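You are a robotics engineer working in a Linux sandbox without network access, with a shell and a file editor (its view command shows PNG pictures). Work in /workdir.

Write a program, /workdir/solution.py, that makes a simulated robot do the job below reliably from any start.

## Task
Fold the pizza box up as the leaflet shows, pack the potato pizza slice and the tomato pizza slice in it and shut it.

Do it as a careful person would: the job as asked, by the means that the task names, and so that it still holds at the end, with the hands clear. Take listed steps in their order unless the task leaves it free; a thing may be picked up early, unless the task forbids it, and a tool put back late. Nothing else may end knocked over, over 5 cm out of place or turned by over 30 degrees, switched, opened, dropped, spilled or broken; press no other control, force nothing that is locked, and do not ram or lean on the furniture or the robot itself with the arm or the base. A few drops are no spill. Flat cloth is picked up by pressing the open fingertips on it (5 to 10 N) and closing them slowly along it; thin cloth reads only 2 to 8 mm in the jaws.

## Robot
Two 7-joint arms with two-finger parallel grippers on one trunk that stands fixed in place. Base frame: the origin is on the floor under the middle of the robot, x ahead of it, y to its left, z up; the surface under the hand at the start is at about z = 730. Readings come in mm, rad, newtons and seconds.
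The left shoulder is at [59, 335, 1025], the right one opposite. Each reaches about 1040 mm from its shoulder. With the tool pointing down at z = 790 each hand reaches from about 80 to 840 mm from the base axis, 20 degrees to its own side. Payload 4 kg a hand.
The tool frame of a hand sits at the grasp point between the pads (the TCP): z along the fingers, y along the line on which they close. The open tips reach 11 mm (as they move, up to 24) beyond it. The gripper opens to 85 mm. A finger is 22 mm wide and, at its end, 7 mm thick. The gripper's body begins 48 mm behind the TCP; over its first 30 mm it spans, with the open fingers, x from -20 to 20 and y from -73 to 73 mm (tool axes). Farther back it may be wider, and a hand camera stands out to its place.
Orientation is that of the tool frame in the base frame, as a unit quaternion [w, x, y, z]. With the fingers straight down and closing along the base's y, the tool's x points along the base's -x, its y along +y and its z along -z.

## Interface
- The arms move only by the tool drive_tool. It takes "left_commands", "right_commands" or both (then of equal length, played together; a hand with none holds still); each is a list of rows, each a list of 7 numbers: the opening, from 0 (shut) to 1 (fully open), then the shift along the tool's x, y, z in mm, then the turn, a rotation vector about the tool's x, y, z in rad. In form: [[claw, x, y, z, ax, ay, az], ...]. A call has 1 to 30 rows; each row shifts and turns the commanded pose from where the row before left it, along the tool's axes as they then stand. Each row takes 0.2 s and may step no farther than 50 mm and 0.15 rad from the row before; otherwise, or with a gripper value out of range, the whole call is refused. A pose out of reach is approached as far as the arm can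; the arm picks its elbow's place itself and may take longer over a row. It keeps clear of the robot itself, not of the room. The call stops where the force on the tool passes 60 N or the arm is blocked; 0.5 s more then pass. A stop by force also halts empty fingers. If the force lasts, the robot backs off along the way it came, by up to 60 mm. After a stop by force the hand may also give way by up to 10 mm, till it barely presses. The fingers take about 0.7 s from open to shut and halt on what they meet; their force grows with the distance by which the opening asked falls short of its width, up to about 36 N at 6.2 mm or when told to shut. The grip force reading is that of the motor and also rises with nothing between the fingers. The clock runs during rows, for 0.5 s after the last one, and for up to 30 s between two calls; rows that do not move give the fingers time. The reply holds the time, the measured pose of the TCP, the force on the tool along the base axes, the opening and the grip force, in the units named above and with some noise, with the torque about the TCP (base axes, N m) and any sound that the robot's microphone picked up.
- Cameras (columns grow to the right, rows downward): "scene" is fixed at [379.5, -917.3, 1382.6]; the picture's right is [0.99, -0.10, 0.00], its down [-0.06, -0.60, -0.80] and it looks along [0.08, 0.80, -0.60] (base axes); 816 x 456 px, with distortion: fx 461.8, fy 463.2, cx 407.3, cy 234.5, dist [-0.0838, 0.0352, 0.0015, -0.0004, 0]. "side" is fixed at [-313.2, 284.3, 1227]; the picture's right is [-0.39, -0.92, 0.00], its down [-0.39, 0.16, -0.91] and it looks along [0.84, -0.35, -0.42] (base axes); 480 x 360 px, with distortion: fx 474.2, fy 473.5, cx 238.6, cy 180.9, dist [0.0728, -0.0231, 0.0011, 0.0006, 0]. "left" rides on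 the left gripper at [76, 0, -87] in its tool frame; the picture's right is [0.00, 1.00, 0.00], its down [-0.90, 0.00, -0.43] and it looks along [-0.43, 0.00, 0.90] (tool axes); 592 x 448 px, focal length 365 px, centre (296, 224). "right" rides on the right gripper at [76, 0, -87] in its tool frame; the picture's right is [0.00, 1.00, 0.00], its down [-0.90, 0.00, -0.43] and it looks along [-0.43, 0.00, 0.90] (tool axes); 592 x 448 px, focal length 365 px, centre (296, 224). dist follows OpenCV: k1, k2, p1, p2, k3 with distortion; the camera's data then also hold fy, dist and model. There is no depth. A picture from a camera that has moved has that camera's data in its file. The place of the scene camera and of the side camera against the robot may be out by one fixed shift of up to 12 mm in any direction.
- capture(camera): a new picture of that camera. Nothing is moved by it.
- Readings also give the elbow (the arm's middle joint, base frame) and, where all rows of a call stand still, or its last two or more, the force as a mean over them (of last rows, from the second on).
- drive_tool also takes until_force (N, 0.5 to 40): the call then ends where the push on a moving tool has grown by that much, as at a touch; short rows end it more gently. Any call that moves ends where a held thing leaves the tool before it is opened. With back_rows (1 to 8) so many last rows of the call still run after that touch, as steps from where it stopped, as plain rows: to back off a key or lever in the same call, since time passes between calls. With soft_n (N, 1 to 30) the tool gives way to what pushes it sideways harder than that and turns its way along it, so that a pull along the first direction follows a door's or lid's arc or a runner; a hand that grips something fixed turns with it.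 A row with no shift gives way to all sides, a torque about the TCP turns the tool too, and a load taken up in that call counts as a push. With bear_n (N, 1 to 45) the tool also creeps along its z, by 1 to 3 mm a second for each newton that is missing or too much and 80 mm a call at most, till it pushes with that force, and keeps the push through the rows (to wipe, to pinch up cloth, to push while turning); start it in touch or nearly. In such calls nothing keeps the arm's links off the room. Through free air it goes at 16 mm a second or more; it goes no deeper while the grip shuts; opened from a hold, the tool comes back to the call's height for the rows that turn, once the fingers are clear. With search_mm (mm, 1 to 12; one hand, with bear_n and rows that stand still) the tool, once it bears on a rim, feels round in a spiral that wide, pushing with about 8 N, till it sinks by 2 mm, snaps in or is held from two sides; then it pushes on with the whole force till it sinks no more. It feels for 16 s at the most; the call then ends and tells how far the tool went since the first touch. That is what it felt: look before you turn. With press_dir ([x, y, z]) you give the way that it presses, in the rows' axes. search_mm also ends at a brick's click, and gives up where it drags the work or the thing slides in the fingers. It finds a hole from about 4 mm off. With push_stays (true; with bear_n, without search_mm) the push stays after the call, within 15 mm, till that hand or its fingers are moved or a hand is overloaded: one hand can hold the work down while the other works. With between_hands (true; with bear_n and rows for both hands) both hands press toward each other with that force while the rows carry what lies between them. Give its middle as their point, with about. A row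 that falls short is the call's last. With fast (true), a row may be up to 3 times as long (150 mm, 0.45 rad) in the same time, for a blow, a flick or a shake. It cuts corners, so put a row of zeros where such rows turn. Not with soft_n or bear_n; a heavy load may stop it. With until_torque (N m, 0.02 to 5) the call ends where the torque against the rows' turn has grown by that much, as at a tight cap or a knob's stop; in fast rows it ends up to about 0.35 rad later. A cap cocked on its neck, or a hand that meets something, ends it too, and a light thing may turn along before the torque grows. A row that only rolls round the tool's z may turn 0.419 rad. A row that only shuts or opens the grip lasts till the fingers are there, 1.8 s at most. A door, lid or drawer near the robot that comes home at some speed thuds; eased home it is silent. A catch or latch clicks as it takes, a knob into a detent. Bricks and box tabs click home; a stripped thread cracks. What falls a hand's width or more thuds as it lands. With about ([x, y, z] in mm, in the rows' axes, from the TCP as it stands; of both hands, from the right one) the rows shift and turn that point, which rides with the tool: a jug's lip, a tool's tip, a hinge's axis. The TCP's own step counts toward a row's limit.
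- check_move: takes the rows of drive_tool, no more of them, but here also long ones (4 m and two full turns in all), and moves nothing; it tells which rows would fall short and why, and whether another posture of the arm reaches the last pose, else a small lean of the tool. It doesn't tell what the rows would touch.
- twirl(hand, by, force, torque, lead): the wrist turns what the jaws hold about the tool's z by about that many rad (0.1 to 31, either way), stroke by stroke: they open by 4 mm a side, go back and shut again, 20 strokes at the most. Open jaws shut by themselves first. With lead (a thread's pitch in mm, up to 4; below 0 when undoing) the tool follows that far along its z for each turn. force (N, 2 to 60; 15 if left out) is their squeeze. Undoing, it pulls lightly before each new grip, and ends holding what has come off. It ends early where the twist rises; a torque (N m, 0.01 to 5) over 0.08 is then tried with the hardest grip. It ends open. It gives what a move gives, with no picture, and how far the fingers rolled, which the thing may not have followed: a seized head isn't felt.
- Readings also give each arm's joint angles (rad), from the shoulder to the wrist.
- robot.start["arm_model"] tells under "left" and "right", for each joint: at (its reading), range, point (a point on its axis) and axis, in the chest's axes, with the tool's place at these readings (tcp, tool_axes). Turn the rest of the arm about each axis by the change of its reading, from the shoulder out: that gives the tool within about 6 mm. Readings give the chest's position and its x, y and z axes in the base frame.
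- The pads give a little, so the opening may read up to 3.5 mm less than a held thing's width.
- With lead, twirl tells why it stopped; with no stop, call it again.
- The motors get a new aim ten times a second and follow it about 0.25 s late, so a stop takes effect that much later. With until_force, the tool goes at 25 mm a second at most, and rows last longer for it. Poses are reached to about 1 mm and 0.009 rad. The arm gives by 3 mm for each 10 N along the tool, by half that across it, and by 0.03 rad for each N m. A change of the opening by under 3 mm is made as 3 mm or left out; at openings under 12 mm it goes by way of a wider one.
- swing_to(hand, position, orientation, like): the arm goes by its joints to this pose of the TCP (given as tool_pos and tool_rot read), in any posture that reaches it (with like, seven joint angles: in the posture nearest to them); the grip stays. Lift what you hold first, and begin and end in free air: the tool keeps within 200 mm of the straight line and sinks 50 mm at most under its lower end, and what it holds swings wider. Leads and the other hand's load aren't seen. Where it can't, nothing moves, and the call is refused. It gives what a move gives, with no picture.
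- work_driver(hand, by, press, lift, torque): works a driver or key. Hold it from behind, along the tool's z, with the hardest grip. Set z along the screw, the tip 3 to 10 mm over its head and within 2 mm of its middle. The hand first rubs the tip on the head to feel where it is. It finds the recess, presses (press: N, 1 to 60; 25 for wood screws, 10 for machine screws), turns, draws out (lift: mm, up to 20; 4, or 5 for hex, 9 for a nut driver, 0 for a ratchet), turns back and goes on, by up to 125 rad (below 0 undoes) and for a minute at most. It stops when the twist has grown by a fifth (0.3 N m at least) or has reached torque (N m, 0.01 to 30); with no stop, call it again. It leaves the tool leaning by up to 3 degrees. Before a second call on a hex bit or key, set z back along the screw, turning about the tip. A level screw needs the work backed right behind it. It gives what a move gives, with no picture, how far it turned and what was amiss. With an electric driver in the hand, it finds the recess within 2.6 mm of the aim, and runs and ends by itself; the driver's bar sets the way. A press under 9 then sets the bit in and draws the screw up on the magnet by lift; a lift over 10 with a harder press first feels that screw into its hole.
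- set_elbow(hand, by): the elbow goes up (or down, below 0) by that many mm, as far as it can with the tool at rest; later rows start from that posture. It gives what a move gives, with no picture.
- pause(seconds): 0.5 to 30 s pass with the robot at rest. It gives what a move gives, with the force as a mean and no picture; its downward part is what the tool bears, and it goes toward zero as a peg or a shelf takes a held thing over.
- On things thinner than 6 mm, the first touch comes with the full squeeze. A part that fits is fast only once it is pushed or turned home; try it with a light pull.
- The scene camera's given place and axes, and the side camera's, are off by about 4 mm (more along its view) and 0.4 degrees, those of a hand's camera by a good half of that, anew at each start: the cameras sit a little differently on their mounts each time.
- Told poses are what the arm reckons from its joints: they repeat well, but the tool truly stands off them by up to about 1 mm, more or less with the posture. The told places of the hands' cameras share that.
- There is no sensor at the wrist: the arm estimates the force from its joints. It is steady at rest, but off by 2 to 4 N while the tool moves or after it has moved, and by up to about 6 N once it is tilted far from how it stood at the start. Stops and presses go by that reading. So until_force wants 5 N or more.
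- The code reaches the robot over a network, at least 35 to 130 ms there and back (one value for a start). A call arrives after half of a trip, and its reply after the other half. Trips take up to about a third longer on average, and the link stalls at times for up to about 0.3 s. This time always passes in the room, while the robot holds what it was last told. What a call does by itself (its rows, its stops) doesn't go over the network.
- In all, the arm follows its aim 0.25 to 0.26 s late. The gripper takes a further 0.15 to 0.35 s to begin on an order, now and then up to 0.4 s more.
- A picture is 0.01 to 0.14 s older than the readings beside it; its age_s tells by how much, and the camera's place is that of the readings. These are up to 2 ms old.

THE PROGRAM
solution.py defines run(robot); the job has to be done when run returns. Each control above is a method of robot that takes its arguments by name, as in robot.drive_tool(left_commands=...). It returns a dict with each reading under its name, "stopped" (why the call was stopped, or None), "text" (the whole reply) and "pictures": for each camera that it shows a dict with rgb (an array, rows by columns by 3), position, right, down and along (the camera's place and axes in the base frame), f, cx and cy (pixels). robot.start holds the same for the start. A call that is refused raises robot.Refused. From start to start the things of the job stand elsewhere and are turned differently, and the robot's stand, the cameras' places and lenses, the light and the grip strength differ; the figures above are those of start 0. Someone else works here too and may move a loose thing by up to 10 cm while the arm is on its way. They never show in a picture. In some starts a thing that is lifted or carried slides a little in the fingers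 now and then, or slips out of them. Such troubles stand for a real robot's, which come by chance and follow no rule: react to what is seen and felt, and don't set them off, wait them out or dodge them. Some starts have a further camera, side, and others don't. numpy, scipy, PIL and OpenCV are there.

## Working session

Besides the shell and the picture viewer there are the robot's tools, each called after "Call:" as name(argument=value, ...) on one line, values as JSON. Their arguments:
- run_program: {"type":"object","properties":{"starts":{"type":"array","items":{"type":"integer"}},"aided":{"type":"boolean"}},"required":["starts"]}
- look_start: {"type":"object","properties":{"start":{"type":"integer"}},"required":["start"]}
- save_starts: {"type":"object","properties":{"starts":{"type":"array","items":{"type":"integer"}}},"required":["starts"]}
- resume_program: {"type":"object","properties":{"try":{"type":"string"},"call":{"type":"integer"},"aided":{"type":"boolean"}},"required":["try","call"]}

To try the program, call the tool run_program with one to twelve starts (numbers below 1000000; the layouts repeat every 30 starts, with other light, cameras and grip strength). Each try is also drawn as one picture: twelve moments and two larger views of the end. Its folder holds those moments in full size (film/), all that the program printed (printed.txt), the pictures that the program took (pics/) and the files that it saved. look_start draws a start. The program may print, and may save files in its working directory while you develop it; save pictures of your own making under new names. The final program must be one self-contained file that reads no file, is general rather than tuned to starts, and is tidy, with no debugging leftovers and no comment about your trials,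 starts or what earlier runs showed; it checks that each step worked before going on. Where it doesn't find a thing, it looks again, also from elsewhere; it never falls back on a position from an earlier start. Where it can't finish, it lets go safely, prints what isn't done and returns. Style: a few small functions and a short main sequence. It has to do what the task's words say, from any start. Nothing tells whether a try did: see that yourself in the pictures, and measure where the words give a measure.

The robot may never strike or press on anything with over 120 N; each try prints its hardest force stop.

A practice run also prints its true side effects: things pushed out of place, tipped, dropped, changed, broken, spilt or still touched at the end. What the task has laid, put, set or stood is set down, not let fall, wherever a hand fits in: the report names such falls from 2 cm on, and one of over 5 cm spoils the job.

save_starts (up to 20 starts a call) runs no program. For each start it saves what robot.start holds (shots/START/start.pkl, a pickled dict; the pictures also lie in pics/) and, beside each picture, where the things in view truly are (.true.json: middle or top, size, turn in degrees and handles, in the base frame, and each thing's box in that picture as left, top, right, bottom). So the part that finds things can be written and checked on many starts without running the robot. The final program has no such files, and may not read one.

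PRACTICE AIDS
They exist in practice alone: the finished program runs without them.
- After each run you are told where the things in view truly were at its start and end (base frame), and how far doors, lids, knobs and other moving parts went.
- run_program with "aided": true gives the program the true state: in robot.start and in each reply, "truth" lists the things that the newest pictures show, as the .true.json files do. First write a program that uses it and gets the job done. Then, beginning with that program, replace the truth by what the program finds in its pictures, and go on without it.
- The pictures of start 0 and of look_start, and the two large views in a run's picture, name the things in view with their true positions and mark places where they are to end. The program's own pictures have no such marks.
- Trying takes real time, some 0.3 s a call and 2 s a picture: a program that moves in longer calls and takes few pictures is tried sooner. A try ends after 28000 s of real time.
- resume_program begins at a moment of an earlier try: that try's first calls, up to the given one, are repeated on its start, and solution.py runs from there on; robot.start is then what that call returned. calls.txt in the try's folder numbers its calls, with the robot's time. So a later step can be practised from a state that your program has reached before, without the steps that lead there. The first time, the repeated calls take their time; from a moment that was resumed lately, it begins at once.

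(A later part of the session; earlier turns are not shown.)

```bash
cd /workdir; tail -75 runs/093_start150/calls.txt | awk '{printf "%s:%s:%s ", $1,$2,substr($4,1,3)}'; echo; ls runs/093_start150/pics | grep png | sed 's/.png//' | tr '\n' ' '; echo; ls runs/093_start150/film; grep -A28 'lower_lid:4' runs/091_start140/log.txt | cut -c1-170
```

```text
249:537.7:dri 250:537.8:cap 251:539.9:dri 252:541.5:dri 253:543.0:dri 254:543.1:cap 255:545.5:dri 256:545.6:cap 257:548.5:dri 258:550.3:dri 259:550.4:cap 260:550.7:cap 261:551.6:dri 262:553.4:dri 263:553.4:cap 264:555.2:dri 265:558.1:dri 266:559.6:dri 267:559.7:cap 268:559.8:cap 269:561.3:dri 270:561.4:cap 271:562.6:dri 272:562.6:cap 273:574.4:dri 274:575.4:dri 275:581.9:dri 276:583.3:dri 277:586.6:dri 278:587.8:dri 279:589.2:dri 280:592.2:dri 281:593.0:dri 282:594.2:dri 283:595.0:dri 284:596.3:dri 285:597.0:dri 286:598.7:dri 287:600.0:dri 288:601.2:dri 289:602.5:dri 290:603.9:dri 291:606.8:dri 292:608.6:dri 293:610.8:dri 294:612.0:dri 295:614.2:dri 296:615.0:dri 297:617.4:dri 298:620.3:dri 299:620.4:cap 300:620.5:cap 301:623.7:dri 302:625.9:dri 303:627.9:dri 304:629.8:dri 305:631.2:dri 306:631.3:cap 307:631.4:cap 308:634.4:dri 309:636.6:dri 310:638.5:dri 311:640.5:dri 312:641.9:dri 313:642.0:cap 314:642.1:cap 315:645.1:dri 316:647.4:dri 317:649.3:dri 318:651.3:dri 319:652.7:dri 320:652.7:cap 321:652.9:cap 322:656.2:dri 323:658.2:dri 
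000_left 000_right 000_scene 000_side 006_left 007_right 009_left 010_right 013_left 014_right 016_left 017_right 026_left 027_right 036_left 037_right 045_left 046_right 049_left 050_right 052_left 053_right 056_left 057_right 075_left 076_right 098_left 099_right 113_left 114_right 128_left 129_right 150_left 151_right 183_left 184_right 192_left 193_right 212_left 213_right 227_left 228_right 242_left 243_right 255_left 256_right 258_left 260_left 262_left 267_left 269_left 272_right 273_left 276_left 280_left 281_right 283_left 285_left 288_left 290_left 292_left 296_left 298_left 301_right 302_left 305_left 310_left 311_right 313_left 315_left 344_left 345_right 351_left 352_right 358_left 359_right 365_left 366_right 
00_0s.png
01_36s.png
02_71s.png
03_96s.png
04_122s.png
05_158s.png
06_211s.png
07_263s.png
08_333s.png
09_414s.png
10_555s.png
11_658s.png
[623] lower_lid:4 L(-1,-115,37) w40.4 g0.1 R(-0,281,105) | 1,-1,-0
[624] lower_lid:7 L(-0,-103,37) w40.4 g0.1 R(0,267,121) | 1,-0,-0
[632] lower_lid:9 R(-1,45,80) | 1,-0,-0 back=90 lid=60
[635] lower_lid:12 R(-1,67,56) w76.0 | 1,-0,-0
[636] lower_lid:14 R(-1,66,54) w76.0 | 1,-0,-0 lid=64
[637] tuck_flap:12 L(0,-139,140) w40.4 g0.1 | 1,-0,-0
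[640] tuck_flap:13 L(-1,-79,99) w40.4 g0.6 | 1,-0,-0 back=86 lid=69 flap=98
[641] tuck_flap:16 L(-1,-82,91) w40.4 g0.1 R(-1,66,53) w73.6 | 1,-0,-0 lid=73
[642] tuck_flap:16 L(-0,-84,80) w40.4 g0.0 R(-1,66,51) w73.6 | 1,-0,-0 lid=76
[643] tuck_flap:16 L(-0,-85,70) w40.4 g0.1 R(-1,66,49) e(-1,2,0) F(-0,7,6) w70.0 | 1,-0,-0 lid=79
[644] tuck_flap:16 L(-0,-87,60) w40.4 g0.3 R(-1,65,47) w69.2 | 1,-0,-0 lid=82
[645] tuck_flap:16 L(-0,-87,55) w40.4 g0.2 R(-1,64,47) w68.8 | 1,-0,-0
[646] tuck_flap:16 L(-1,-88,55) w40.4 g0.2 R(-1,64,47) e(-1,1,3) F(-3,3,10) w69.2 | 1,-0,-0 lid=84
[647] tuck_flap:16 L(-1,-89,55) e(-1,-2,-2) F(-0,-3,0) w40.4 g0.2 R(-1,64,46) e(-1,1,3) F(-2,6,11) w67.6 | 1,-0,-0 lid=87 flap=95
[649] tuck_flap:17 L(-1,-135,111) w40.4 g0.0 | 1,-0,-0 back=88 flap=90
[651] shut_lid:5 L(0,-64,75) w40.4 g0.1 | 1,-0,-0 lid=89
   ! stopped in row 6 (right hand): the held thing left the tool
[654] shut_lid:6 L(0,-65,53) e(0,0,2) F(-0,1,8) w40.4 g0.2 | 1,-0,-0 top=84 lid=94 flap=85
[656] shut_lid:8 R(-0,86,133) w80.4 | 1,-0,-0 inner=96
[658] shut_lid:9 L(-0,-65,126) w40.4 g0.0 | 1,-0,-0
[660] go_to_vie:10 L(-0,-110,200) R(-1,201,370) | 1,-0,-0
== inspect call 321 pic 72 real 1703 at 438,-170,179 mis 0.005 err 1,1,-0 :: front=92/90 top=85/84 inner=95/96 back=94/88 lid=91/94 flap=92/84 s+=89/90 w+=89/88 e++=86/89
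END s-=90 s+=90 e--=90 e+-=90 e-+=89 e++=89 front=90 top=84 inner=96 back=88 lid=94 w-=88 w+=88 flap=84
```

View /workdir/runs/093_start150/film.png

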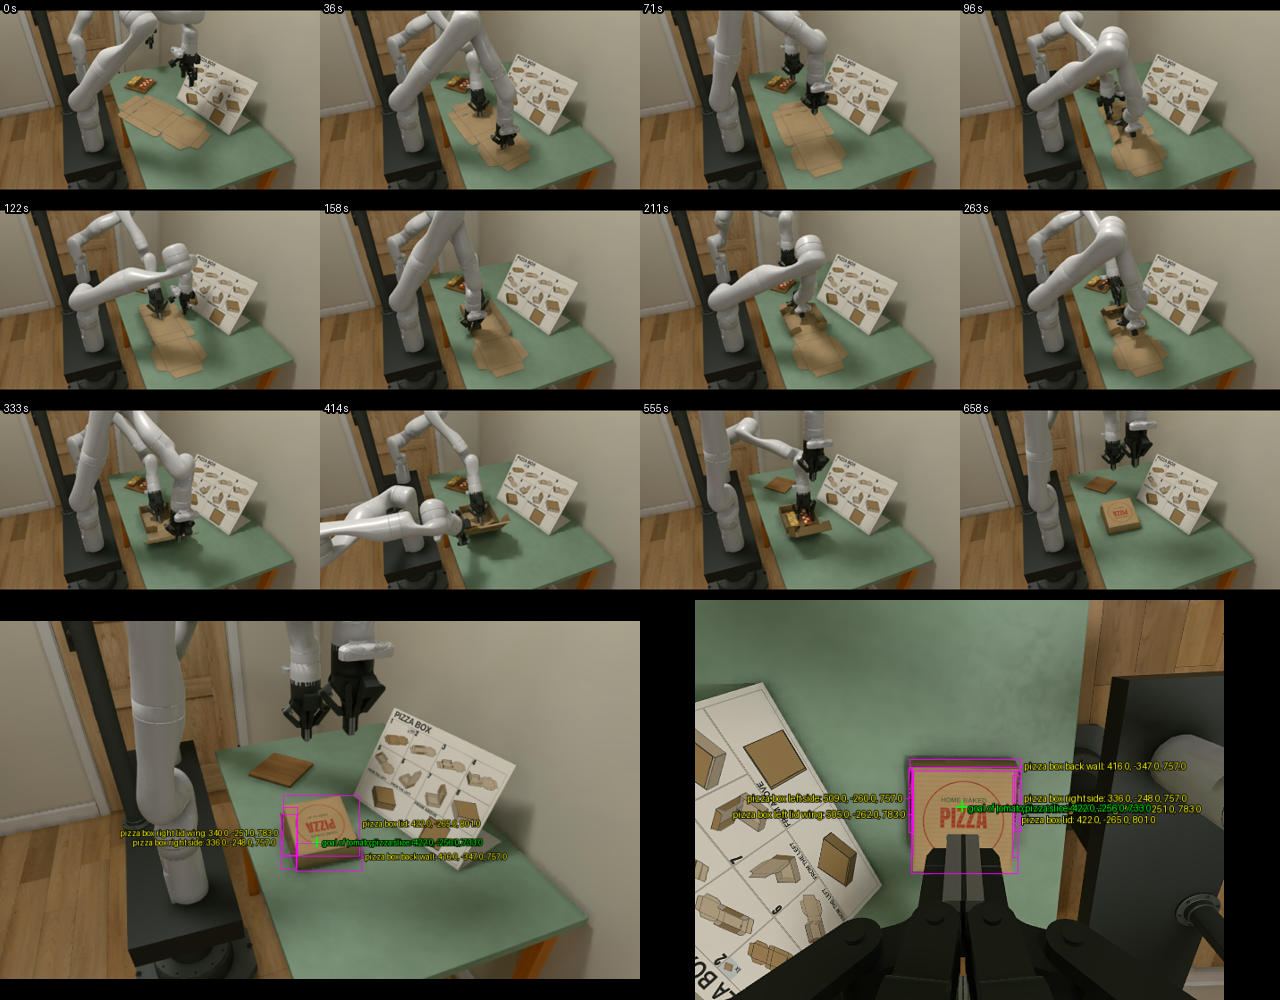

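```bash
cd /workdir && cmp solution.py final_v4.py && echo same && wc -l solution.py && cat src/d_steps.py
```

```text
same
1402 solution.py


# ---------------------------------------------------------------- folding

def anchor(hands, box, hand, y, lean=30, force=26, slant=(0, 0, 0)):
    """Hold the floor down with one hand's shut fingers, leant away from the other hand.

    A slant to the press sets the arm against the push that is to come.
    """
    def at(up):
        return box.at((0, y, up), leant(hand, lean))

    hands.travel({hand: [at(90), at(13)]})
    hands.move({hand: [at(2)]}, 5)
    hands.press(hand, force, box.frame()[1] @ slant)


def edge_finger(box, hinge, outward, azimuth):
    """Waypoints for the side of the shut fingers, by its distance out from a hinge and its height."""
    axes = upright(azimuth)
    return lambda out, up: box.at(vec(*hinge, 0) + out * outward + up * Z, axes, 0, -11 * outward @ axes)


def pry(hands, hand, finger, length, force, angles):
    """Press the fingers on a flat panel's edge with this force and lift the edge by friction."""
    outward = finger(1, 0)[0] - finger(0, 0)[0]
    idle = hands.force(hand)
    preload = 0.6 * force
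    hands.move({hand: [finger(length + 8, -1.5)] * 3 + [finger(length - preload, -1.5)]}, 4.5)
    hands.move({hand: [finger(length - preload, 2.5)]}, 2.5)
    preload += np.clip(GIVE * (force - (hands.force(hand) - idle) @ outward), -2, 0.25 * force)
    hands.move({hand: [finger(*((length - preload * min(1, 1.5 - angle / 60)) * cs(angle) + (0, 1)))
                       for angle in angles]}, 12)


def lift_wall(hands, hand, finger, length):
    """Give a short flat panel a first bend, so that its edge stays off the table."""
    hands.travel({hand: [finger(length + 10, 80), finger(length + 10, 4)]})
    pry(hands, hand, finger, length, {L: 22, R: 17}[hand], (3, 3, *range(6, 43, 3), 47, 52, 57))
    hands.travel({hand: [finger(length - 4, 28), finger(length + 14, 22)]}, 15)


def push_over(hands, hand, finger, length, top):
    """Push a bent panel over with a finger; it springs back to a good half of top."""
    def arc(angles, radius, drop):
        return [finger(*(radius * cs(angle) - (0, drop))) for angle in angles]

    hands.travel({hand: [finger(length + 14, 22)]})
    hands.move({hand: [finger(length + 12, 1), finger(length + 1, 1)]
                + arc((16, 24, 32, 42, 55), length - 5, 5)
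                + arc((70, 85, 100, 115, 130, 142) + (top,) * 4, length - 10, 2)}, 15)
    hands.travel({hand: arc((130, 100, 75), length - 6, 0)
                  + [finger(30, 45), finger(30, 100)]}, 25)


def raise_side(hands, box, sx):
    """Pry a side up in line with the anchoring hand, then push it over beside that hand."""
    hand = L if sx > 0 else R
    azimuths = (180,) if hand == L else (180, 270, 0)
    in_line, beside = (edge_finger(box, (sx * 86.5, y * END[hand]), sx * X, azimuths[-1])
                       for y in (-25, 25))
    anchor(hands, box, OTHER[hand], -25 * END[hand], 35, 35, (0.4 * sx, -0.5 * END[hand], 0))
    hands.travel({hand: [box.at((sx * 140, 25 * END[hand], 150), upright(azimuth))
                         for azimuth in azimuths]})
    if box["side", sx] < 9:
        lift_wall(hands, hand, in_line, 50)
    push_over(hands, hand, beside, 50, 148)


def fold_ears(hands, box, hand):
    """Sweep ears round with a finger, then squeeze each against its side to set the crease."""
    sy = END[hand]
    anchor(hands, box, OTHER[hand], -30 * sy)
    for sx in (1, -1):
        def at(out, along, width=0, up=23):
            return box.at((sx * (86.5 + out), sy * (88.3 + along), up),
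                          upright(90 * sy, 10 * sy, -sx * max(out, 0) / 4), width)

        hands.travel({hand: [at(40, 38, 0, 85), at(40, 38)]})
        hands.move({hand: [at(10, 40), at(-8, 38), at(-22, 30), at(-20, 24, 25), at(-10, 18, 50),
                           at(-7, 12, 60), at(-7, -28, 60), at(-7, -28, 60)]
                    + [at(-7, -28, 16)] * 10}, 12)
        hands.travel({hand: [at(-7, -28, 60)] * 4 + [at(-7, -5, 60, 35), at(-7, 10, 60, 80)]}, 20)


def crease_inner_wall(hands, box):
    """Bend the inner wall up, which gives the fingers a hold on the front wall."""
    def on_top(up, along=0):
        return box.at((0, -146 + along, up), leant(R, 42), 0, (11, 0, 0))

    finger = edge_finger(box, (0, -148), -Y, 270)
    hands.travel({L: [finger(90, 170)]})
    if box["inner"] < 9:
        hands.travel({R: [on_top(110, 40), on_top(70), on_top(8)]})
        hands.move({R: [on_top(-1)]}, 4.5)
        hands.press(R, 36, box.frame()[1] @ (0, -0.2, 0))
        lift_wall(hands, L, finger, 47.8)
        hands.travel({R: [on_top(20, 10), on_top(90, 40)]})
    anchor(hands, box, R, 35)
    push_over(hands, L, finger, 47.8, 153)


def front_finger(box, point, width, lean):
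    """The left hand's outer fingertip at a point given outward and up from the front crease."""
    return box.at((0, -91.5 - point[0], point[1]), upright(0, -lean), width, (0, width / 2, 0))


def behind_front(angle, radius=43):
    return vec(0, CARD / 2) + radius * cs(angle) + CARD / 2 * cs(angle - 90)


def raise_front_wall(hands, box):
    """Wedge a finger under the front wall and bring the wall upright between the open jaws."""
    def at(point, width, lean):
        return front_finger(box, point, width, lean)

    hands.travel({L: [box.at((0, -170, 170), upright(azimuth)) for azimuth in (180, 90)]
                  + [at((95, 110), 60, 10), at((95, 35), 60, 35)]})
    anchor(hands, box, R, 35)
    if box["front"] < 15:
        hands.travel({L: [at((80, 20), 60, 40), at((66, 6), 60, 40)]}, 25)
        hands.move({L: [at(54 * cs(6), 60, 40)]}, 5)
        hands.move({L: [at(54 * cs(angle), 61, 40) for angle in (12, 18, 25, 32, 40, 50, 60, 68)]
                    + [at(56 * cs(angle), 65, 40) for angle in (50, 35)]}, 15)
    hands.move({L: [at((68, 25), 70, 40), at((56, 12), 70, 40)]
                + [at(behind_front(angle), width, lean) for angle, width, lean in (
                    (20, 70, 42), (32, 70, 46), (45, 68, 50), (55, 66, 52), (68, 65, 53),
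                    (82, 65, 53), (84, 42, 53), (84, 42, 53), (84, 42, 53), (84, 42, 53))]}, 15)


def roll_inner_wall(hands, box):
    """Roll the inner wall down over the ears, while the right hand holds the sides upright."""
    def jaws(front, outer_radius, inner, inner_radius):
        outer = behind_front(front + 4, outer_radius)
        gap = outer - (behind_front(inner, inner_radius) + 56.5 * cs(front))
        return front_finger(box, outer, np.hypot(*gap), np.degrees(np.arctan2(-gap[1], gap[0])))

    def on_ears(width, up):
        return box.at((0, 90, up), leant(R), width)

    hands.move({L: [jaws(80, 43, 160, 37)] + [jaws(80, 43, 176, 37)] * 3}, 15)
    hands.move({R: [box.at((0, 36, 12), leant(R, 30))]}, 4)
    hands.travel({R: [box.at((0, 45, 70), leant(R, 20))] + [on_ears(85, 80)] * 3 + [on_ears(85, 68)]})
    hands.move({R: [on_ears(*stage) for stage in (
        (85, 60), (82, 56), (76, 52), (70, 48), (66, 44), (66, 38), (66, 32))]})
    hands.move({L: [jaws(80, 43, angle, 37) for angle in (180, 180, 192, 192)]
                + [jaws(82, 40, 202, 36)] * 2 + [jaws(82, 37, 214, 35)] * 2
                + [front_finger(box, point, width, 0) for point, width in (
                    ((5, 32), 26), ((4, 28), 20), ((2, 24), 12), ((2, 24), 12))]}, 15)
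    hands.check_arrived(L, "the inner wall is caught")


def seat_tabs(hands, box):
    """Squeeze the double wall together and press on its top until the tabs click home."""
    def astride(inward, up, width, lean=15):
        return box.at((0, -91.5 + inward, up), upright(0, 0, lean), width)

    def on_top(up, along=-87):
        return box.at((-50, along, up), upright(90, 10, -30))

    hands.heard = ""
    hands.move({L: [astride(6, 30, 20, 0)] * 3 + [astride(8, 22, 20, 5), astride(8, 14, 20)]}, 5)
    hands.move({L: [astride(4, 14, 0)] * 7 + [astride(4, 14, 18)] * 4 + [astride(4, 9, 18)] * 2
                + [astride(3.5, 9, 0)] * 7})
    hands.travel({R: [box.at((0, 90, 80), leant(R), 66), on_top(90, 20), on_top(85), on_top(68)]}, 25)
    for up, width in ((54, 0), (46, 0), (39, 0), (39, 8), *((37, 0), (37, 8)) * 3,
                      (52, 0), (52, 9), (44, 9), (36, 9), *((36, 0), (36, 7)) * 2):
        if "click" not in hands.heard:
            hands.move({L: [astride(3.5, 9, width)] * 6, R: [on_top(up)]}, 2)
    hands.move({L: [astride(3.5, 9, 70)] * 6})
    hands.travel({R: [on_top(90), box.at((-20, 60, 150), leant(R, 10))]}, 20)
    hands.travel({L: [astride(3.5, 100, 70, 5)]})


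def on_lid(back, lid, along, off=0.0):
    """A point along the lid from its crease and off its inner face, as (y, z) of the box."""
    return (vec(91.5, CARD / 2) + 50.5 * cs(back) + along * cs(back + lid)
            + off * cs(back + lid + 90))


def raise_back_wall(hands, box):
    """Pry the lid up, take it by its flap and swing the back wall up against the ears."""
    def under(point, width):
        return box.at((0, 142 + point[0], point[1]), upright(180, 50), width, (0, width / 2, 0))

    def swung(angle, width=0, radius=238):
        return box.at((0, *(vec(91.5, CARD / 2) + radius * cs(angle))),
                      upright(180, np.clip(84 - angle, -16, 45)), width, (0, width / 2, 0))

    finger = edge_finger(box, (0, 142), Y, 90)
    hands.travel({R: [finger(225, 200)]})
    anchor(hands, box, L, 25, 33)
    if box["back"] + box["lid"] < 7:
        hands.travel({R: [finger(225, 4)]})
        pry(hands, R, finger, 215, 7.5, (0.5, 1, 2, 4, *range(7, 46, 3)))
        hands.travel({R: [finger(*(213 * cs(35))), finger(*(222 * cs(25))), finger(240, 90)]}, 25)
    hands.travel({R: [box.at((0, 380, 130), upright(135, 25), 85), under((250, 60), 85),
                      under((225, 10), 85)]}, 25)
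    hands.move({R: [under((195, 10), 85)] + [under(193 * cs(angle), 85) for angle in (10, 18, 26, 32)]
                + [under(193 * cs(32), width) for width in (70, 56, 42, 28, 14) + (0,) * 6]}, 25)
    if hands.width(R) > 1:
        hands.move({R: [swung(angle) for angle in (30, *range(40, 101, 10), 106) + (110,) * 12]}, 20)
        hands.move({R: [swung(100), swung(98, 40), swung(95, 80)]
                    + [swung(angle, 80) for angle in (95, 85, 75, 65, 55)]}, 30)
    hands.travel({R: [swung(55, 80, 310)]}, 30)


def fold_wing(hands, box, sx):
    """Pinch a wing from the lid's free end, twist it far over and let the crease settle."""
    along, normal = (vec(0, *cs(box["back"] + box["lid"] + angle)) for angle in (0, 90))
    crease = vec(sx * 82, *on_lid(box["back"], box["lid"], 134))
    start = box["wing", sx]

    def at(angle, width, away=0):
        radial = cs(angle) @ [sx * X, normal]
        wrist = cs(22) @ [along, radial]
        return box.at(crease + 31 * radial + away * wrist, pointing(-wrist, radial), width)

    hands.travel({R: [box.at((0, 250, 330), upright(azimuth), 70) for azimuth in (180, 270)]
                  + [at(75, 70, 90), at(max(start, 30), 70, 48), at(start, 70, 38)]})
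    anchor(hands, box, L, 40, 33, 24)
    hands.move({R: [at(start, 70)] + [at(start, 0)] * 7}, 25)
    hands.move({R: [at(angle, 0) for angle in np.linspace(start, 148, 21)]})
    hands.wait(10)
    hands.move({R: [at(angle, 0) for angle in np.linspace(148, 88, 9)] + [at(88, 30)] * 4})
    hands.travel({R: [at(88, 30, 110)]})


def fold_flap(hands, box):
    """Pinch the flap and twist it over, the lid giving way so that the wrist stays in reach."""
    def at(angle, width, radius=14, give=0.0):
        back, lid = box["back"] - 18 * give, box["lid"] - 6 * give
        point = on_lid(back, lid, 173) + radius * cs(back + lid + angle)
        return box.at((0, *point), upright(180, 90 - back - lid - angle), width)

    start = box["flap"]
    hands.travel({R: [box.at((0, 260, 330), upright(135), 70), at(start, 70, 80)]})
    anchor(hands, box, L, 0, 33, 18)
    hands.move({R: [at(start, 70)] + [at(start, 0)] * 7}, 25)
    hands.move({R: [at(start + (110 - start) * part, 0, give=part) for part in np.linspace(0, 1, 13)]
                + [at(110, 0, give=1)] * 10})
    hands.move({R: [at(angle, 0, give=0.3) for angle in (95, 80, 60)] + [at(60, 40, give=0.3)] * 4})
    hands.travel({R: [at(60, 40, 100, 0.3)]})


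def pusher(box, point, lean, width=0):
    """The right hand's front fingertip at a point (y, z) of the box."""
    return box.at((0, *point), upright(180, lean), width, (0, -max(width / 2, 6.5), 0))


def straddle(box, lid):
    """The right hand with one finger on the lid and the other behind the back wall."""
    point = on_lid(90, lid, 60, -CARD / 2)
    gap = vec(93.5, 29) - point
    return pusher(box, point, np.degrees(np.arctan2(-gap[1], gap[0])), np.hypot(*gap))


def rake(box, *point):
    """The inner edge of the left hand's parted fingertips at a point (y, z) of the box."""
    return box.at((0, *point), leant(L, 25), 40, (-11, 0, 0))


def lower_lid(hands, box):
    """Push the lid forward with the right hand while the left keeps the box from sliding."""
    push = partial(pusher, box)
    start = box["back"], box["lid"], 160
    hands.travel({L: [rake(box, -105, 110), rake(box, -105, 42)],
                  R: [box.at((0, 310, 300), upright(135)), push((320, 190), 25),
                      push(on_lid(*start, -30), 35)]})
    hands.move({L: [rake(box, -93.5, 42)], R: [push(on_lid(*start, -8), 35)]}, 15)
    stages = (45, 20, 160), (60, 24, 150), (75, 28, 130), (85, 35, 100), (88, 48, 75), (90, 60, 60)
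    hands.move({R: [push(on_lid(*stage, -CARD / 2), 35) for stage in stages]}, 10)
    hands.check_arrived(R, "the lid is caught")
    point = on_lid(*stages[-1], -CARD / 2)
    hands.move({R: [push(point, 25, width) for width in (0, 20, 40, 60, 80)]
                + [push(point, 35, 80), push(point, 44, 80), straddle(box, 60)]})
    hands.move({R: [straddle(box, 66)]}, 5)


def tuck_flap(hands, box):
    """The left hand steers the flap in behind the front wall as the right brings the lid down."""
    def lid_angle():
        (position, axes), width = hands.pose(R), hands.width(R)
        origin, frame = box.frame()
        _, y, z = (position + axes @ (0, -width / 2, tip_reach(width)) - origin) @ frame
        return np.degrees(np.arctan2(91.5 - y, z - 53.1))

    def on_flap(lid, flap):
        heading = 90 + lid + flap
        return rake(box, *(on_lid(90, lid, 173) + 24 * cs(heading) + CARD / 2 * cs(heading - 90)))

    hands.travel({L: [rake(box, -128, 45), rake(box, -128, 145)]})
    hands.move({L: [on_flap(lid_angle(), flap) for flap in np.linspace(box["flap"] - 15, 108, 6)]}, 8)
    for aim in range(69, 97, 3):
        if lid_angle() < 82:
            hands.move({L: [on_flap(min(lid_angle() + 3, 79), 108)], R: [straddle(box, aim)]}, 15)
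    hands.travel({L: [rake(box, -125, 64), rake(box, -125, 115)]}, 15)


def shut_lid(hands, box):
    """Bring the lid down with its flap inside, unless it is so already, and press it home."""
    if box["lid"] < 68:
        lower_lid(hands, box)
        tuck_flap(hands, box)
    hands.travel({L: [rake(box, -55, 125), rake(box, -55, 80)]})
    hands.move({L: [rake(box, -55, 55)]}, 3)
    if box["lid"] < 68:
        hands.travel({R: [pusher(box, (32, 75), 25, 80), pusher(box, (50, 150), 25, 80)]}, 15)
    hands.travel({L: [rake(box, -55, 66), rake(box, -55, 130)]}, 12)
```

```bash
cd /workdir && cat runs/093_start150/printed.txt; sed -n 265,330p runs/093_start150/calls.txt | cut -c1-220; ls runs/093_start150/pics | tail -30; cat x14.py; cat build
```

```text
Stopped: the lid does not stay shut. Not done: shut the box.
265 558.1 s drive_tool
266 559.6 s drive_tool
267 559.7 s capture
268 559.8 s capture
269 561.3 s drive_tool
270 561.4 s capture
271 562.6 s drive_tool
272 562.6 s capture
273 574.4 s drive_tool
274 575.4 s drive_tool
275 581.9 s drive_tool
276 583.3 s drive_tool
277 586.6 s drive_tool
278 587.8 s drive_tool
279 589.2 s drive_tool
280 592.2 s drive_tool
281 593.0 s drive_tool
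282 594.2 s drive_tool
283 595.0 s drive_tool
284 596.3 s drive_tool
285 597.0 s drive_tool
286 598.7 s drive_tool
287 600.0 s drive_tool
288 601.2 s drive_tool
289 602.5 s drive_tool
290 603.9 s drive_tool
291 606.8 s drive_tool
292 608.6 s drive_tool
293 610.8 s drive_tool
294 612.0 s drive_tool
295 614.2 s drive_tool
296 615.0 s drive_tool
297 617.4 s drive_tool
298 620.3 s drive_tool
299 620.4 s capture
300 620.5 s capture
301 623.7 s drive_tool
302 625.9 s drive_tool
303 627.9 s drive_tool
304 629.8 s drive_tool
305 631.2 s drive_tool
306 631.3 s capture
307 631.4 s capture
308 634.4 s drive_tool
309 636.6 s drive_tool
310 638.5 s drive_tool
311 640.5 s drive_tool
312 641.9 s drive_tool
313 642.0 s capture
314 642.1 s capture
315 645.1 s drive_tool
316 647.4 s drive_tool
317 649.3 s drive_tool
318 651.3 s drive_tool
319 652.7 s drive_tool
320 652.7 s capture
321 652.9 s capture
322 656.2 s drive_tool
323 658.2 s drive_tool
301_right.json
301_right.png
302_left.json
302_left.png
305_left.json
305_left.png
310_left.json
310_left.png
311_right.json
311_right.png
313_left.json
313_left.png
315_left.json
315_left.png
344_left.json
344_left.png
345_right.json
345_right.png
351_left.json
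351_left.png
352_right.json
352_right.png
358_left.json
358_left.png
359_right.json
359_right.png
365_left.json
365_left.png
366_right.json
366_right.png

def run(robot):
    robot=_Robot(robot)
    try:
        H=Hands(robot); H.mount=list(_pk.load(open('/workdir/runs/091_start140/state.pkl','rb')).values())[-1]['mount']
        for h in END: H.sync(h)
        b=Box(473,-84,192.5).changed({('side',1):73,('side',-1):73,'inner':80,'front':52,**{('ear',x,y):86 for x in (1,-1) for y in (1,-1)}})
        _S['box']=b; _S['free']=0
        locked = {"front": 90, "top": 85, "inner": 95, ("side", 1): 89, ("side", -1): 89}
        G=[locked] + [{"front": a, "top": b} for a in (8, 30, 52) for b in (0, 30)]
        b=inspect(H,b,G[1:])
        for redo in (0,1,1):
            if b['front']>80: break
            try:
                if redo: fold_ears(H,b.changed({('ear',1,1):0,('ear',-1,1):0}),R)
                fold_front(H,b)
            except Blocked as e: _say('BLOCKED',e); back_off(H)
            b=inspect(H,b,G)
    except Exception: _say(_tb.format_exc()); raise
#!/bin/bash
cd /workdir; cat src/a_base.py src/b_vision.py src/c_motion.py src/c2_look.py src/d_steps.py $(ls src/e_*.py 2>/dev/null) src/f_main.py > core.py
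if [ "$1" = final ]; then cp core.py solution.py; else cat core.py dev.py $1 > solution.py; fi
python3 -c "import ast;ast.parse(open('solution.py').read())"; python3 -m pyflakes core.py 2>/dev/null; wc -l core.py
```

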